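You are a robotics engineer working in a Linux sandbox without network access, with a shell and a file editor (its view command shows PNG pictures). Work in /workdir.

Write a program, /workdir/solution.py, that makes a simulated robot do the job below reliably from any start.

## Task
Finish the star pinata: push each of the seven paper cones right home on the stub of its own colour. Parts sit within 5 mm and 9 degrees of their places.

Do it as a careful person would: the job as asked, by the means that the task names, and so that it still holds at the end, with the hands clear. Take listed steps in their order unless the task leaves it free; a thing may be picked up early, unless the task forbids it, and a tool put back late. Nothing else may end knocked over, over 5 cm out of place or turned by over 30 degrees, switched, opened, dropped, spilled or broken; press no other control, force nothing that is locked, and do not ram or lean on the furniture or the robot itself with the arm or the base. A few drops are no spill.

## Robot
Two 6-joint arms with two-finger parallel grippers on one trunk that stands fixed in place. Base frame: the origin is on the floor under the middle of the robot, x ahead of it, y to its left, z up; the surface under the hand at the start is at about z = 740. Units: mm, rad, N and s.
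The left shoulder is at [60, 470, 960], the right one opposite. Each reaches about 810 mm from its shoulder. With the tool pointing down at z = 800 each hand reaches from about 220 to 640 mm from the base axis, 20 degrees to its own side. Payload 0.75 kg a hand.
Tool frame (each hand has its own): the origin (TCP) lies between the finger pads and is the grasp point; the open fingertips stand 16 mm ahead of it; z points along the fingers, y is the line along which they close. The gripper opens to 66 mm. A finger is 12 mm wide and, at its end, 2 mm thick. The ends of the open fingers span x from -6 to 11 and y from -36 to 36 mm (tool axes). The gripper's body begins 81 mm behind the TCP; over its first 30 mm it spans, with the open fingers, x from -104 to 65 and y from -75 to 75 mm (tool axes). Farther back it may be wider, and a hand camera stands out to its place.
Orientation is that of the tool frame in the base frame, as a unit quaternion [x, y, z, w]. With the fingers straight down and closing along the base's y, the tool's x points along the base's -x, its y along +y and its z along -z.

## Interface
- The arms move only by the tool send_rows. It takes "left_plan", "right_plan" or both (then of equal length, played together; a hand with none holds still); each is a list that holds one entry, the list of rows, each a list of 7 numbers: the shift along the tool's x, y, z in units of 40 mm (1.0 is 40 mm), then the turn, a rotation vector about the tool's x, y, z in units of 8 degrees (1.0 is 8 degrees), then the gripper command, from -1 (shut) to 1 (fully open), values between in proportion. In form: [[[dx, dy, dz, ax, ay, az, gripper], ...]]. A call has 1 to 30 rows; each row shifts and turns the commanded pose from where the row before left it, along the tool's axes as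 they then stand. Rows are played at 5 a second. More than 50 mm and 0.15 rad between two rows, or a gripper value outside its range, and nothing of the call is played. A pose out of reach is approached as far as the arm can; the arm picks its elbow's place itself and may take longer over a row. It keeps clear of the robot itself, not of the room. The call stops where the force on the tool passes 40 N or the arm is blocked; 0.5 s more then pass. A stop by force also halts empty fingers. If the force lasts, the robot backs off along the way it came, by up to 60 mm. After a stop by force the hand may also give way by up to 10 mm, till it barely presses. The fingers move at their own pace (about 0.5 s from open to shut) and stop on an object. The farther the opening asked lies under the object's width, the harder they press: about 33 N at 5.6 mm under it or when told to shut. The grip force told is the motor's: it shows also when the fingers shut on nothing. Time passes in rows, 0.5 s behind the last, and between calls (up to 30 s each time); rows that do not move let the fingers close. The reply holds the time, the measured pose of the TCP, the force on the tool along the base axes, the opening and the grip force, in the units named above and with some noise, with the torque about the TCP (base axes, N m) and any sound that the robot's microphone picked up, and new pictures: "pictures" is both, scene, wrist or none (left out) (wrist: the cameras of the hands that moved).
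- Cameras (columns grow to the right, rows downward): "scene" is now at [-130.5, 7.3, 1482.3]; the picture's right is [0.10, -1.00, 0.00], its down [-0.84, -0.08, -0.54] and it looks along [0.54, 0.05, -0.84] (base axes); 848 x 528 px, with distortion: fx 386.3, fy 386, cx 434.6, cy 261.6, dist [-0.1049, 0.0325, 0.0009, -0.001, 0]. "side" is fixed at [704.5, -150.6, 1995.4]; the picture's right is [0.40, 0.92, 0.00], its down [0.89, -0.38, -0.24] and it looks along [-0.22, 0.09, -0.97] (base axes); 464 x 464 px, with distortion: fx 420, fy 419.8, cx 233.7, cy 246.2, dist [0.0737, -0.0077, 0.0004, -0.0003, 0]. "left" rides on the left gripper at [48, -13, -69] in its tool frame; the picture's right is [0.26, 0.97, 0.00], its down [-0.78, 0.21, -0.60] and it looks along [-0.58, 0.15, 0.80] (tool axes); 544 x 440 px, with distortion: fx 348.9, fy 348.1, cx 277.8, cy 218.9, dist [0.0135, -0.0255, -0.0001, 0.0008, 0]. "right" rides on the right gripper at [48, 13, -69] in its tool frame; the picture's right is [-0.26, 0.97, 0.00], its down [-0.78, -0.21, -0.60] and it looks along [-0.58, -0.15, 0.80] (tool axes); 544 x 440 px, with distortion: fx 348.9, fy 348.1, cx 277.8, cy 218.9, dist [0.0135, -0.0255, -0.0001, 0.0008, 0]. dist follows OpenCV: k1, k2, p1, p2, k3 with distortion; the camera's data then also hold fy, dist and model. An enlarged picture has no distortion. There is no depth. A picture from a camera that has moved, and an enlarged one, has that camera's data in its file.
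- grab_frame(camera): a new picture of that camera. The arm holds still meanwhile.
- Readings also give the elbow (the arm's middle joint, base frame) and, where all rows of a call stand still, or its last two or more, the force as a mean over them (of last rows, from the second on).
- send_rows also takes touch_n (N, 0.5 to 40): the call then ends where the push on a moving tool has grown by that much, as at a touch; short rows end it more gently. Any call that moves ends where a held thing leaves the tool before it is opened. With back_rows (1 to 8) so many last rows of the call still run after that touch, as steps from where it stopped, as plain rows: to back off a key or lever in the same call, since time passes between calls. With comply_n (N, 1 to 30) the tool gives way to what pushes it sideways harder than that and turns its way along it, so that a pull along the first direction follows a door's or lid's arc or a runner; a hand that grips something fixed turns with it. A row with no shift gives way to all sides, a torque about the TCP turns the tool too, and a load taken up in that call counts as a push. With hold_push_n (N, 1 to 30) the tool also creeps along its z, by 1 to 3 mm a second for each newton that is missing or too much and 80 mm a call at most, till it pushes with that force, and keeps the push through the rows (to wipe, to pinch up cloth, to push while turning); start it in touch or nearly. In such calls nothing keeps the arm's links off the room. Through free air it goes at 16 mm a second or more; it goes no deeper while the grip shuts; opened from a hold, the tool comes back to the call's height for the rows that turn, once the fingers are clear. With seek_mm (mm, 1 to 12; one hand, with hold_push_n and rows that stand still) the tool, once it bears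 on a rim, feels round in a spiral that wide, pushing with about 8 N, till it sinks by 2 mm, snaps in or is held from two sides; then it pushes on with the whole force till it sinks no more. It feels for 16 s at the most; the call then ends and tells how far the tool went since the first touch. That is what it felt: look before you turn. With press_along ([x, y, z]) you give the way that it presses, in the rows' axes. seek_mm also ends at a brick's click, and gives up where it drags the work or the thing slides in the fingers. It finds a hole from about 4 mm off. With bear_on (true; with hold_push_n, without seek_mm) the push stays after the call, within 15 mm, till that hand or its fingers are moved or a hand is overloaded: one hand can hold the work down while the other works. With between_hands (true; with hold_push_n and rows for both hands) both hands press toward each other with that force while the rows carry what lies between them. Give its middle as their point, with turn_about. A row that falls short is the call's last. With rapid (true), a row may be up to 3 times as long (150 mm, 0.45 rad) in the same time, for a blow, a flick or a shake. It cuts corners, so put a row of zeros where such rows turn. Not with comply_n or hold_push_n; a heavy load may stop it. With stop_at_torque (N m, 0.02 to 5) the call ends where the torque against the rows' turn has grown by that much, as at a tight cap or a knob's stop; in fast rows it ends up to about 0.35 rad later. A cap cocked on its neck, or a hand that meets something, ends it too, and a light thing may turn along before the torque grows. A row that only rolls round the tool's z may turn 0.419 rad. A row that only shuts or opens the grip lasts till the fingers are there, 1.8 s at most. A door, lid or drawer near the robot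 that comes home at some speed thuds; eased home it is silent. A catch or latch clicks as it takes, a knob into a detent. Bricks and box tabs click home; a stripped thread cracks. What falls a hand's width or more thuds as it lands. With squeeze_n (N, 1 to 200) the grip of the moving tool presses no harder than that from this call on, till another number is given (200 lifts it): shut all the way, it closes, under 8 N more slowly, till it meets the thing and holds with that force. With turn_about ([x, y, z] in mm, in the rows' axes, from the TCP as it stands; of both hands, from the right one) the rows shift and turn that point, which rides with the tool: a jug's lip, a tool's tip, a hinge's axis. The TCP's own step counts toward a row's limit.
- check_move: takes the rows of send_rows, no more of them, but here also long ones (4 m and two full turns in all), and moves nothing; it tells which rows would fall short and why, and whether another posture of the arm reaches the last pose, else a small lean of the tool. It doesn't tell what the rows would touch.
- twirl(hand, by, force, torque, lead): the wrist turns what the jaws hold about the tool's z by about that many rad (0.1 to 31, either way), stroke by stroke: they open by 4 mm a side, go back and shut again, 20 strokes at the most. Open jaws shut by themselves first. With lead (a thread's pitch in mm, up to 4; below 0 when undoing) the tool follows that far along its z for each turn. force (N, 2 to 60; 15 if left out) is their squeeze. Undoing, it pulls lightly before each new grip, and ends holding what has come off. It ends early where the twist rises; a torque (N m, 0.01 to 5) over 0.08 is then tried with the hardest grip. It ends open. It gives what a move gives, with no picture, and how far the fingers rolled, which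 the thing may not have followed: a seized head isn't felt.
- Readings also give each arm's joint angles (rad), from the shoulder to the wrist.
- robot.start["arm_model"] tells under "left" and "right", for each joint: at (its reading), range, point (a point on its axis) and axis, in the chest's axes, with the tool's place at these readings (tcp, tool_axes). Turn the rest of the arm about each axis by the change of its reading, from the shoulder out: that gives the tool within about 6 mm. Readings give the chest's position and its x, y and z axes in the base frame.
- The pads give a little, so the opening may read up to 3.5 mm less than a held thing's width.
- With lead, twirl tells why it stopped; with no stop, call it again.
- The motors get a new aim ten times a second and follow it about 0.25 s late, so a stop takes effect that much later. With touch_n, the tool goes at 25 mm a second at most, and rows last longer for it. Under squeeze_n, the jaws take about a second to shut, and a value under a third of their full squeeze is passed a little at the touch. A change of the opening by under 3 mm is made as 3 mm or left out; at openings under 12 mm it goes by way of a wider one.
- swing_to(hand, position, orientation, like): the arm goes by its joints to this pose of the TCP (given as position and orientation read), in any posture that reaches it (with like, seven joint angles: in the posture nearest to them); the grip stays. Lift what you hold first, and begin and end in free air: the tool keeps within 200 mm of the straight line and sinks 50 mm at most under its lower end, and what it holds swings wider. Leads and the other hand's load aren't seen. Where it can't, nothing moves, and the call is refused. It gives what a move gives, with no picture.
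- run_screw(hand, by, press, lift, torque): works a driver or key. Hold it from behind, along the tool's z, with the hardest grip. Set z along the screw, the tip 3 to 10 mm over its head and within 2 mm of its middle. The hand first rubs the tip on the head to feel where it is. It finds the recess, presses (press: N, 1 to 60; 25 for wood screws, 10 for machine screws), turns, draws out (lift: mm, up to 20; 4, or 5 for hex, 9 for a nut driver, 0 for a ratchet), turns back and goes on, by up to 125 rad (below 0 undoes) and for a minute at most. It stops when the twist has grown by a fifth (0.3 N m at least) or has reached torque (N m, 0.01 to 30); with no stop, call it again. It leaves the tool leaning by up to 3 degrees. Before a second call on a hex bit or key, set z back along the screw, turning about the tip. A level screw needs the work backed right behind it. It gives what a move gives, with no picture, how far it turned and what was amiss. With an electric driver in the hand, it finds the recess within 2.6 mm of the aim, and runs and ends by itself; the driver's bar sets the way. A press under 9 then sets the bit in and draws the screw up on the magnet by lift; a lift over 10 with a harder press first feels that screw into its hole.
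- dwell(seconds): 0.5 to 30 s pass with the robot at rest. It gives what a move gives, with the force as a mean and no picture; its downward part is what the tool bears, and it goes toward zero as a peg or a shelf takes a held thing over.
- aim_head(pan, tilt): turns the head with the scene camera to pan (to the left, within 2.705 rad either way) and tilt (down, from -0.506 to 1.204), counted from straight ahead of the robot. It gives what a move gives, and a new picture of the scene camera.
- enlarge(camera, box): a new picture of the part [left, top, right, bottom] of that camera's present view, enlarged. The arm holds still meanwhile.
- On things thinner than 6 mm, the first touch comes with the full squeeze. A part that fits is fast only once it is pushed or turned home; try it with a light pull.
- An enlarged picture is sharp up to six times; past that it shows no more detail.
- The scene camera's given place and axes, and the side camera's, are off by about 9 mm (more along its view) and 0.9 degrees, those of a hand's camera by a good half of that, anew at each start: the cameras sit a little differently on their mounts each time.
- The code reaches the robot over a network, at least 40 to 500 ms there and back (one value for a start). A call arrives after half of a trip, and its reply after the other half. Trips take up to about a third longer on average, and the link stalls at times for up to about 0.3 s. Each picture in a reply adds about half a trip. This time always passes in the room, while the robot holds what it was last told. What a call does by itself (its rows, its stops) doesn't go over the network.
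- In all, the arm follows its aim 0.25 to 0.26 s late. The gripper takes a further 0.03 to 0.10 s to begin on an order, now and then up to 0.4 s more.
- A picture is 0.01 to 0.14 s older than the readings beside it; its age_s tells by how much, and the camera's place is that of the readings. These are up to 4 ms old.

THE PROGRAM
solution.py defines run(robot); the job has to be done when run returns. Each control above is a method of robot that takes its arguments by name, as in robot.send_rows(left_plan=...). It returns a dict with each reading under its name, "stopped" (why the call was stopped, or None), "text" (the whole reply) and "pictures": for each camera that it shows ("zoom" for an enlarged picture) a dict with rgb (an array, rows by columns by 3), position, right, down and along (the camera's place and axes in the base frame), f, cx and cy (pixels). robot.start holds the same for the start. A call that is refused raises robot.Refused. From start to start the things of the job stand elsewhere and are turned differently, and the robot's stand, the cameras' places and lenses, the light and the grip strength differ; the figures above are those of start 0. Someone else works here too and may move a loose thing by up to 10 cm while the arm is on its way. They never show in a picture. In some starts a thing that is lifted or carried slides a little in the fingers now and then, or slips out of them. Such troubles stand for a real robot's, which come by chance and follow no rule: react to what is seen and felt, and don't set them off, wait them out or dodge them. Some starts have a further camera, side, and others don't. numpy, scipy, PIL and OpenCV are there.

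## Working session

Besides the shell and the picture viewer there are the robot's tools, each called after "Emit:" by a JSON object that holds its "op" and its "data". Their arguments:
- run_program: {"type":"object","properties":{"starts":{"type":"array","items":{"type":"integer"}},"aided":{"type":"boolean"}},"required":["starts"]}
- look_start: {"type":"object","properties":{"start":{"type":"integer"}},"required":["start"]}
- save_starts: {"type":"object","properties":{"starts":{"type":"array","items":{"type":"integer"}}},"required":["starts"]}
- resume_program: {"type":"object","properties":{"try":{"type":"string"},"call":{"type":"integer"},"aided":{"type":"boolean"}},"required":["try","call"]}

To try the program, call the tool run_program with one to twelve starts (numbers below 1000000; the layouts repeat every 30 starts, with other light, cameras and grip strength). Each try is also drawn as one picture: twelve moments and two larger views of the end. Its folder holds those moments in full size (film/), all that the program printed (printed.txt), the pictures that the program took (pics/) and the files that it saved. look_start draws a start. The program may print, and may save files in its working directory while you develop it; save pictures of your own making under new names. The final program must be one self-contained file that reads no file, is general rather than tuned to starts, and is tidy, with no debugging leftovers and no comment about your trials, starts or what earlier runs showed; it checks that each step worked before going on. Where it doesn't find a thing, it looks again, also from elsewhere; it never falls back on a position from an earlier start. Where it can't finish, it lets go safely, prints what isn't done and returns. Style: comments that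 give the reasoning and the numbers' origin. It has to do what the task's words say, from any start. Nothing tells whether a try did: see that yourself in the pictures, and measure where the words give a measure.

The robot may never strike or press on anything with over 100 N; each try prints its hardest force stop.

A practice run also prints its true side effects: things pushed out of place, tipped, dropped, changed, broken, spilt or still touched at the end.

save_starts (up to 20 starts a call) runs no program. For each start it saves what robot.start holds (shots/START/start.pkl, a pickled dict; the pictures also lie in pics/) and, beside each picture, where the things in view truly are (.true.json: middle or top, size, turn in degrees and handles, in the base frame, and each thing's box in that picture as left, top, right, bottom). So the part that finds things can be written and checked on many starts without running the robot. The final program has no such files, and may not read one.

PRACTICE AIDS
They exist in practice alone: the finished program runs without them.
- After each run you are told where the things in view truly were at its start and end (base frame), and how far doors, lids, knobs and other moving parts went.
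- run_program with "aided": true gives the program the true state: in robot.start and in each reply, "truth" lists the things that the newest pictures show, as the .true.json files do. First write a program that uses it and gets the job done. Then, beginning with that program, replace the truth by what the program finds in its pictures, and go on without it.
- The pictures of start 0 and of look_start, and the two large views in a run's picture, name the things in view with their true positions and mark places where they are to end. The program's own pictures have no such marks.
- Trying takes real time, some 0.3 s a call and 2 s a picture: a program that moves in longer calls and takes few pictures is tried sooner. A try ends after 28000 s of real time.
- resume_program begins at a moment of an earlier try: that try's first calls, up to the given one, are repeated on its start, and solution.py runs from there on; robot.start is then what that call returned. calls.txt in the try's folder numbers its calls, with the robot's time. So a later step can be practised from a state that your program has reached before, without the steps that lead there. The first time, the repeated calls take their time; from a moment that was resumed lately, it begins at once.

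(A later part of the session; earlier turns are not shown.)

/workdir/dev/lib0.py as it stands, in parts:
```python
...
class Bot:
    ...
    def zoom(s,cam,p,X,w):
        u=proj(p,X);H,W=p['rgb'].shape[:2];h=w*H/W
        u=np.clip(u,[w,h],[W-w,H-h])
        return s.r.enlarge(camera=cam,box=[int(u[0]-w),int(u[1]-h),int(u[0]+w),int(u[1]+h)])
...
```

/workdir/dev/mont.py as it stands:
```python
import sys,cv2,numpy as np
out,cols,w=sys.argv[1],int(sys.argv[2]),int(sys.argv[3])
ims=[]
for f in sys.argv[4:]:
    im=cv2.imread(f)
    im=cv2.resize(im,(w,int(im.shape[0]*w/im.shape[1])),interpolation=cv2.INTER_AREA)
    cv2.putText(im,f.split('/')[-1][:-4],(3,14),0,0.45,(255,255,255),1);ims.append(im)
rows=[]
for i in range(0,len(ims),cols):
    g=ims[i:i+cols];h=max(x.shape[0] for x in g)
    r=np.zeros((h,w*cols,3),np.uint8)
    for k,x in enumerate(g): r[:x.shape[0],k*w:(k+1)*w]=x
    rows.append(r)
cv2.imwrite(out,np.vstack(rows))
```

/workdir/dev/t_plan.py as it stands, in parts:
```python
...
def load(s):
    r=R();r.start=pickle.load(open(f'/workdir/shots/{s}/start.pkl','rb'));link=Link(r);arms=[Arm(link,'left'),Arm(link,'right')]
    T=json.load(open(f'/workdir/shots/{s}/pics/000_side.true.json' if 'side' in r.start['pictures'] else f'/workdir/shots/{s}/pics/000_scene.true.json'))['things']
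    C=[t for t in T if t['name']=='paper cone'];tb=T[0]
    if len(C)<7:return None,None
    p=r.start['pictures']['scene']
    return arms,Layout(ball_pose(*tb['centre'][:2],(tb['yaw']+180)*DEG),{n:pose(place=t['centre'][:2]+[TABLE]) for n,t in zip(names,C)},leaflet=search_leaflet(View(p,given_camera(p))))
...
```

View /tmp/m.jpg

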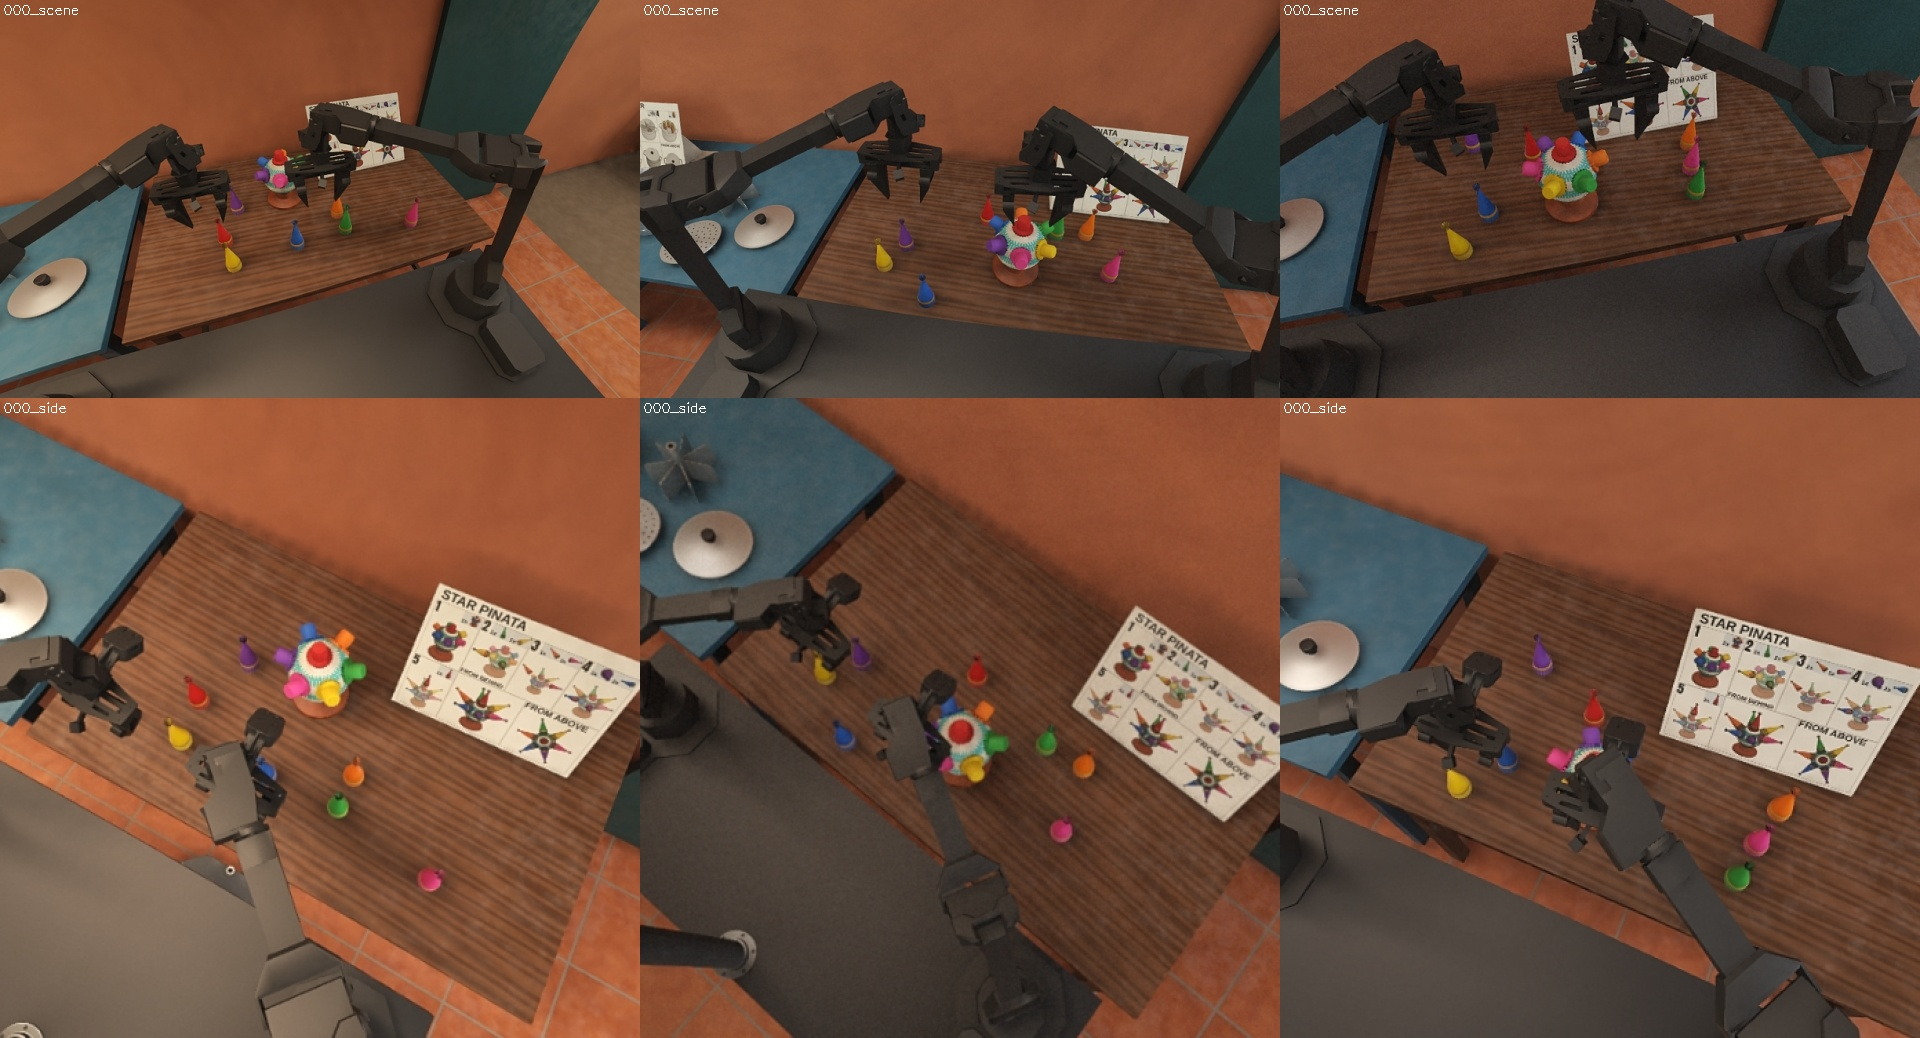

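```bash
cd /workdir && r=runs/013_start3; python3 dev/mont.py /tmp/m.jpg 4 480 $r/orange0.jpg $r/orange1.jpg $r/orange2.jpg $r/orange3.jpg $r/orangei0.jpg $r/orangei1.jpg $r/redi0.jpg $r/redi1.jpg $r/calleft0.jpg $r/calright1.jpg $r/b0.jpg $r/b1.jpg; python3 - <<'E'
import json,pickle,numpy as np
for s in range(30):
    T=json.load(open(f'/workdir/shots/{s}/pics/000_side.true.json'))['things'];st=pickle.load(open(f'/workdir/shots/{s}/start.pkl','rb'))
    print(s,T[0]['foot_top_z'],np.round(st['left_position']),np.round(st['right_position']),st['head pan, tilt'],np.round(st['pictures']['scene']['f']),np.round(st['pictures']['left']['f']))
E
find runs -name '*zoom*' | head; cat dev/x3.py
```

```text
0 [740.0, 959.0] [ 326.  262. 1082.] [ 284.  -45. 1049.] [0.096, 0.997] 386.0 349.0
1 [740.0, 959.0] [ 310.  170. 1051.] [ 282.  -61. 1050.] [-0.049, 0.773] 482.0 349.0
2 [740.0, 959.0] [ 279.  759. 1041.] [ 283.  -55. 1049.] [-0.12, 0.756] 420.0 349.0
3 [740.0, 959.0] [ 324.  264. 1051.] [ 282.  -56. 1050.] [0.019, 1.054] 366.0 349.0
4 [740.0, 959.0] [ 278.   78. 1050.] [ 267. -111. 1076.] [-0.047, 0.696] 383.0 349.0
5 [740.0, 959.0] [ 279.   75. 1084.] [ 353. -223. 1076.] [-0.272, 0.799] 363.0 349.0
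6 [740.0, 959.0] [ 309.  171. 1093.] [ 276.  -84. 1080.] [0.19, 0.806] 421.0 349.0
7 [740.0, 959.0] [ 301.  186. 1075.] [ 278.  -77. 1050.] [-0.271, 0.878] 418.0 349.0
8 [740.0, 959.0] [ 316.  159. 1050.] [ 277.  -81. 1050.] [-0.195, 0.958] 412.0 349.0
9 [740.0, 959.0] [ 276.   84. 1050.] [ 289. -204. 1127.] [-0.302, 0.991] 455.0 349.0
10 [740.0, 959.0] [ 260.  126. 1109.] [ 270. -102. 1083.] [-0.171, 0.888] 417.0 349.0
11 [740.0, 959.0] [ 363.  206. 1050.] [ 276.  -82. 1050.] [-0.267, 0.948] 360.0 349.0
12 [740.0, 959.0] [ 323.  143. 1050.] [ 333. -112. 1049.] [-0.014, 0.75] 403.0 349.0
13 [740.0, 959.0] [ 309.  171. 1050.] [ 330. -125. 1050.] [-0.372, 0.799] 378.0 349.0
14 [740.0, 959.0] [ 284.   47. 1050.] [ 289. -204. 1118.] [-0.052, 0.836] 454.0 349.0
15 [740.0, 959.0] [ 311.  733. 1083.] [ 339. -703. 1074.] [0.054, 0.756] 451.0 349.0
16 [740.0, 959.0] [ 276.   86. 1050.] [ 266. -112. 1086.] [-0.019, 0.744] 395.0 349.0
17 [740.0, 959.0] [ 336.  109. 1050.] [ 319. -152. 1050.] [-0.304, 0.773] 361.0 349.0
18 [740.0, 959.0] [ 385.  237. 1050.] [ 277.  -80. 1049.] [-0.157, 0.935] 484.0 349.0
19 [740.0, 959.0] [ 279.   73. 1096.] [ 363. -206. 1050.] [-0.159, 0.939] 367.0 349.0
20 [740.0, 959.0] [ 273.   94. 1102.] [ 317. -154. 1051.] [-0.04, 0.831] 438.0 349.0
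21 [740.0, 959.0] [ 319.  152. 1050.] [ 281.  -66. 1050.] [0.038, 0.909] 478.0 349.0
22 [740.0, 959.0] [ 336.  110. 1050.] [ 334. -115. 1050.] [-0.133, 0.749] 446.0 349.0
23 [740.0, 959.0] [ 355.  219. 1051.] [ 332. -119. 1050.] [-0.012, 0.855] 387.0 349.0
24 [740.0, 959.0] [ 356.  219. 1051.] [ 347. -692. 1042.] [0.119, 0.894] 386.0 349.0
25 [740.0, 959.0] [ 305.  180. 1116.] [ 319. -149. 1050.] [-0.129, 0.668] 365.0 349.0
26 [740.0, 959.0] [ 296.  193. 1098.] [ 348. -690. 1040.] [-0.272, 0.956] 448.0 349.0
27 [740.0, 959.0] [ 280.   69. 1049.] [ 308. -173. 1112.] [-0.176, 0.714] 385.0 349.0
28 [740.0, 959.0] [ 305.  180. 1100.] [ 279.  -74. 1097.] [0.126, 0.745] 408.0 349.0
29 [740.0, 959.0] [ 319.  151. 1050.] [ 272.  -98. 1107.] [-0.192, 0.932] 487.0 349.0
runs/011_start3/pics/101_zoom.json
runs/011_start3/pics/101_zoom.png
runs/004_start3/pics/004_zoom.png
runs/004_start3/pics/003_zoom.json
runs/004_start3/pics/005_zoom.png
runs/004_start3/pics/006_zoom.json
runs/004_start3/pics/006_zoom.png
runs/004_start3/pics/004_zoom.json
runs/004_start3/pics/003_zoom.png
runs/004_start3/pics/005_zoom.json
def run(robot):
    link,L,R,ball,cones=setup(robot);a=R;calib(a,ball);name='orange'
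    insert(link,a,name,ball,cones,[(95,0),(80,0),(72,0),(66,0),(63,1),(65,0)])
    a.grip(OPEN)
    # turn and carry
    spins=np.arange(0,360,15)*DEG;lean=20*DEG
    B1=ball_pose(ball[0,3]+70,ball[1,3]+20,yaw_of(ball)+100*DEG)
    path=np.concatenate([ball[None],between(ball,B1,10)])
    seq=path[None]@ball_grip(spins,lean)[:,None]
    J,m=rate(a,seq,mkroom(ball,{},top=False),OPEN);m=ease(J).min(-1)+np.minimum(m.min(-1),0);b,i=np.unravel_index(np.argmax(m),m.shape);print('best',m.max(),spins[i]/DEG,J[b,i,0],J[b,i,-1])
    g=ball_grip(spins[i],lean)
    hover=backed(ball@g,60,90)@pose(about(1,25*DEG))
    a.follow(route(a,nearest(a.postures(hover),J[b,i,0]),mkroom(ball,cones)))
    for k,bk in enumerate((45,0)):
        v=a.look();hid=cv2.dilate(v.cover(cone_solids(cones['orange'])),np.ones((9,9)))
        B,sh=fit_outline(v,ball_shape(['orange']),ball,[8,8,4,1,1,3],10,hidden=hid,ball='self');d=twist(ball,B);print('ball',sh,d[:3],d[3:]/DEG);draw(v,f'b{k}',[(ball_shape(['orange']),B,hid,B)])
        ball=ball_pose(B[0,3],B[1,3],yaw_of(B));ball[2,3]=B[2,3]
        a.settle(ball@g@along(-bk),1.5);show(a,'go')
    a.look();a.grip(0,squeeze_n=200);show(a,'grip');a.look();rel_truth(link,name)
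    up=shifted(ball,6*UP)@g
    a.line([up],3);show(a,'up')
    for k in range(6):
        a.correct();a.line([up]);show(a,'up');
        if distance(a.hand,up)<2:break
    a.look();rel_truth(link,name)
    for Bk in between(shifted(ball,6*UP),shifted(B1,6*UP),4):
        a.line([Bk@g],6);show(a,'mv');a.look();rel_truth(link,name)
    a.bias*=0;a.line([B1@g],3);show(a,'down');a.settle(B1@g,2);show(a,'down');a.grip(OPEN);a.line([B1@g@along(-70)]);a.look();rel_truth(link,name)
    cones['orange']=B1@stub_frame('orange')@along(SEAT)
    park=pose(about(1,np.pi),[360,-560,1100]);a.follow(route(a,nearest(a.postures(park),np.array([0,0,1.5,0,1.5,0])),mkroom(B1,cones)))
    link.picture('scene');tb=truth(link,'pinata ball')[0];ball=ball_pose(*tb['centre'][:2],(tb['yaw']+180)*DEG)
    link.call('enlarge',camera='scene',box=[290,170,530,320])
    a=L;calib(a,ball)
    insert(link,a,'red',ball,cones,[(95,0),(80,0),(72,0),(66,0),(60,1),(54,0),(48,1),(42,0),(36,1),(30,1),(50,0),(65,0),(75,1),(85,1),(70,0),(60,1),(65,0)])
```

View /tmp/m.jpg

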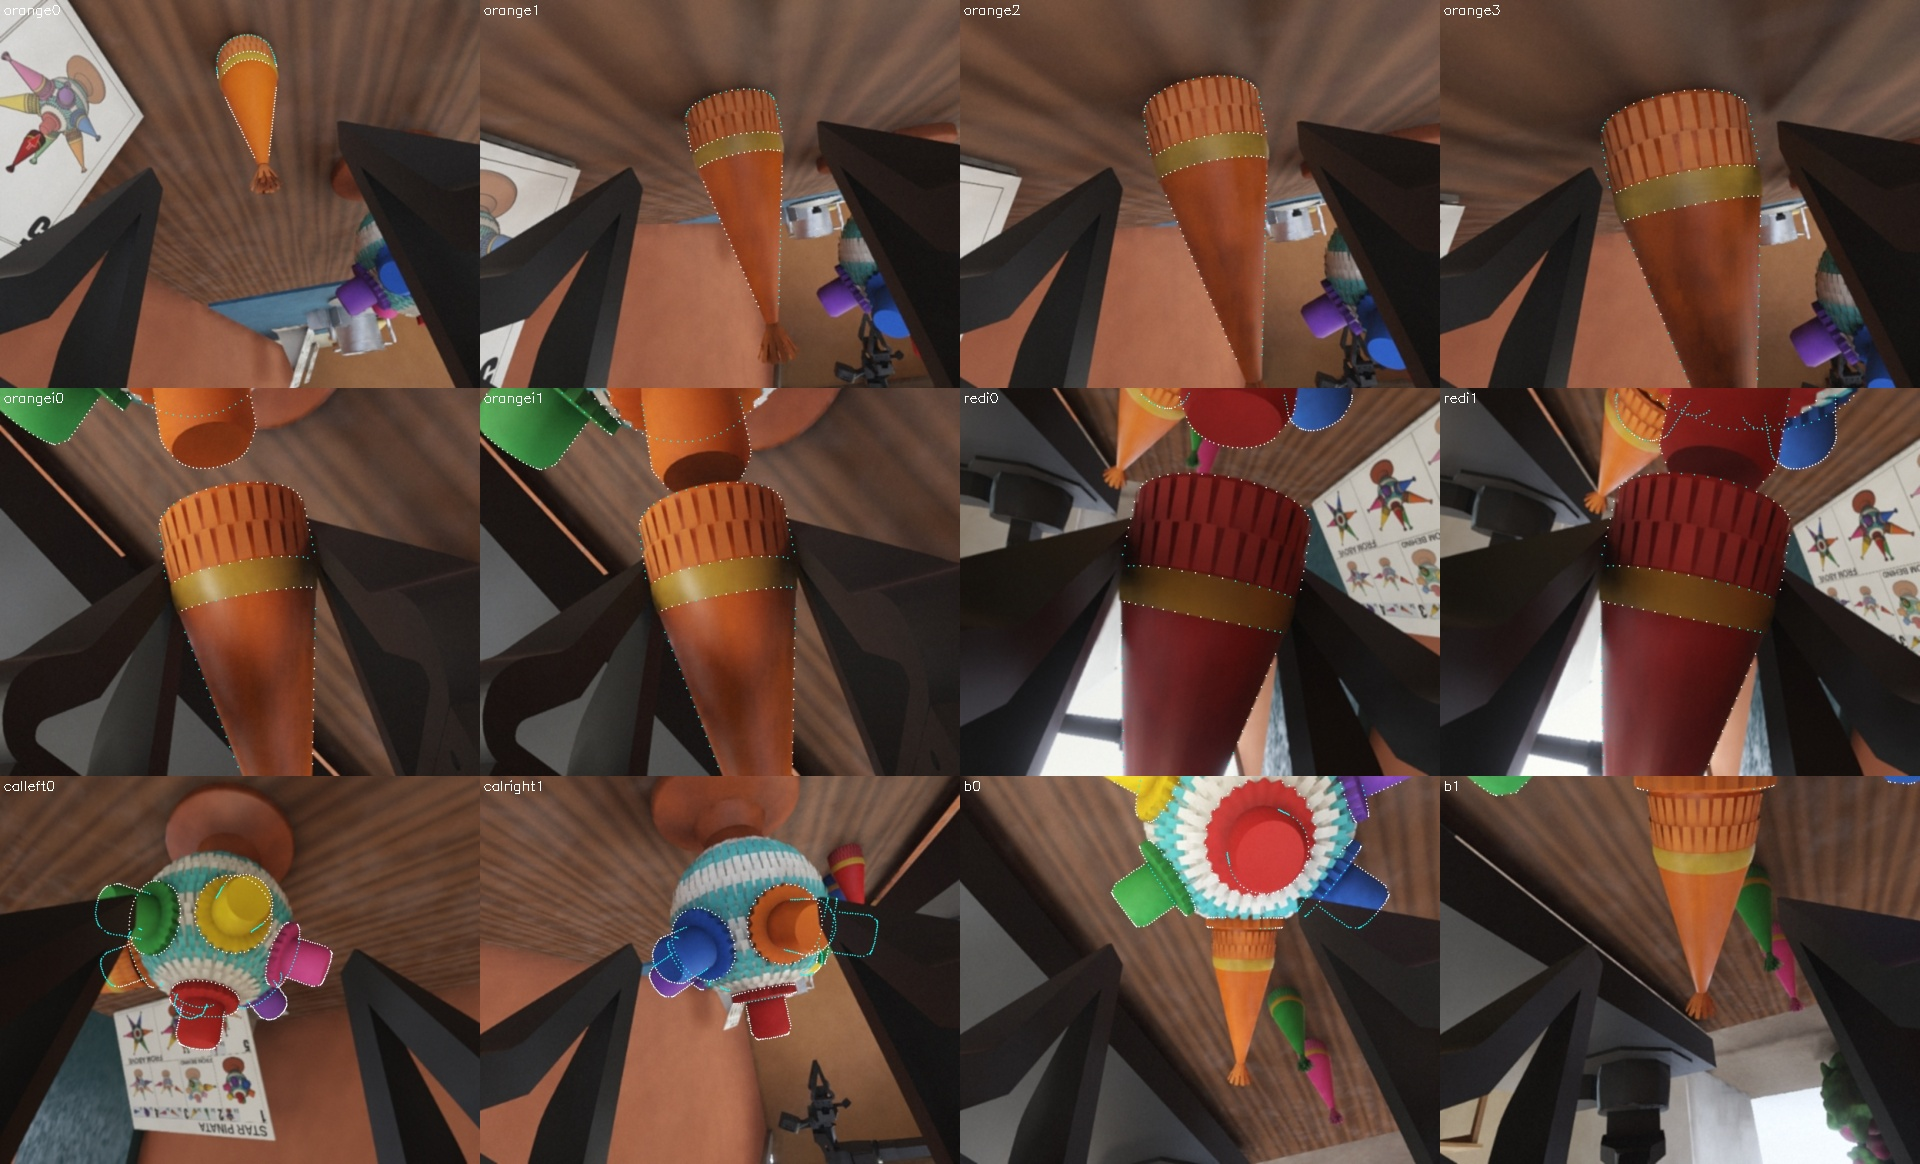

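```bash
cd /workdir && cat runs/011_start3/pics/101_zoom.json; echo; cat runs/004_start3/pics/003_zoom.json; echo; python3 -c "
import cv2,glob
for f in sorted(glob.glob('runs/*/pics/*zoom.png')):print(f,cv2.imread(f).shape)"; grep -n enlarge runs/004_start3/calls.txt runs/011_start3/calls.txt | cut -c1-200; cat runs/013_start3/pics/006_scene.json; tail -5 runs/013_start3/calls.txt | cut -c1-250; grep -n -i -E "up|mv|down|grip" runs/00[24]*/printed.txt | cut -c1-220 | head -40
```

```text
{"position": [-116.4, -4.4, 1500.5], "right": [-0.0493, -0.9988, 0.0], "down": [-0.7026, 0.0347, -0.7108], "along": [0.7099, -0.035, -0.7034], "f": 1514.0, "cx": 468.8, "cy": 471.0, "age_s": 0.026}
{"position": [-112.7, -9.5, 1508.0], "right": [-0.1008, -0.9949, 0.0], "down": [-0.6406, 0.0649, -0.7651], "along": [0.7612, -0.0771, -0.6439], "f": 1570.4, "cx": 571.0, "cy": -70.6, "age_s": 0.026}
runs/004_start3/pics/003_zoom.png (527, 848, 3)
runs/004_start3/pics/004_zoom.png (527, 848, 3)
runs/004_start3/pics/005_zoom.png (527, 848, 3)
runs/004_start3/pics/006_zoom.png (464, 464, 3)
runs/005_start3/pics/007_zoom.png (527, 848, 3)
runs/005_start3/pics/010_zoom.png (527, 848, 3)
runs/005_start3/pics/019_zoom.png (527, 848, 3)
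runs/006_start2/pics/008_zoom.png (527, 848, 3)
runs/006_start2/pics/013_zoom.png (527, 848, 3)
runs/006_start2/pics/016_zoom.png (442, 544, 3)
runs/006_start2/pics/021_zoom.png (527, 848, 3)
runs/006_start2/pics/024_zoom.png (527, 848, 3)
runs/006_start2/pics/026_zoom.png (527, 848, 3)
runs/011_start3/pics/101_zoom.png (527, 848, 3)
runs/013_start3/pics/131_zoom.png (527, 848, 3)
runs/004_start3/calls.txt:3:3 5.7 s enlarge
runs/004_start3/calls.txt:4:4 6.0 s enlarge
runs/004_start3/calls.txt:5:5 6.3 s enlarge
runs/004_start3/calls.txt:6:6 6.7 s enlarge
runs/011_start3/calls.txt:82:82 121.1 s enlarge
{"position": [-116.4, -4.4, 1500.6], "right": [-0.0495, -0.9988, 0.0], "down": [-0.7014, 0.0348, -0.7119], "along": [0.711, -0.0352, -0.7023], "f": 365.9, "cx": 434.6, "cy": 261.6, "fy": 365.6, "dist": [-0.1049, 0.0325, 0.0009, -0.001, 0], "model": "radial", "age_s": 0.037}173 343.5 s send_rows
174 345.8 s send_rows
175 346.9 s send_rows
176 367.7 s dwell
177 368.6 s send_rows
46:4.29 times; it has an f, cx and cy of its own {'position': array([-112.7,   -9.5, 1508. ]), 'right': array([-0.1008, -0.9949,  0.    ]), 'down': array([-0.6406,  0.0649, -0.7651]), 'along': array([ 0.7612, -0.0771, -0
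47:8.09 times; it has an f, cx and cy of its own {'position': array([-112.7,   -9.5, 1508. ]), 'right': array([-0.1008, -0.9949,  0.    ]), 'down': array([-0.6406,  0.0649, -0.7651]), 'along': array([ 0.7612, -0.0771, -0
48:2.34 times; it has an f, cx and cy of its own {'position': array([-112.7,   -9.5, 1508. ]), 'right': array([-0.1008, -0.9949,  0.    ]), 'down': array([-0.6406,  0.0649, -0.7651]), 'along': array([ 0.7612, -0.0771, -0
49:5.16 times; it has an f, cx and cy of its own {'position': array([-158.7,  -60.3, 2278.6]), 'right': array([ 0.1303, -0.9915,  0.    ]), 'down': array([-0.9202, -0.121 , -0.3722]), 'along': array([ 0.369 ,  0.0485, -0
```

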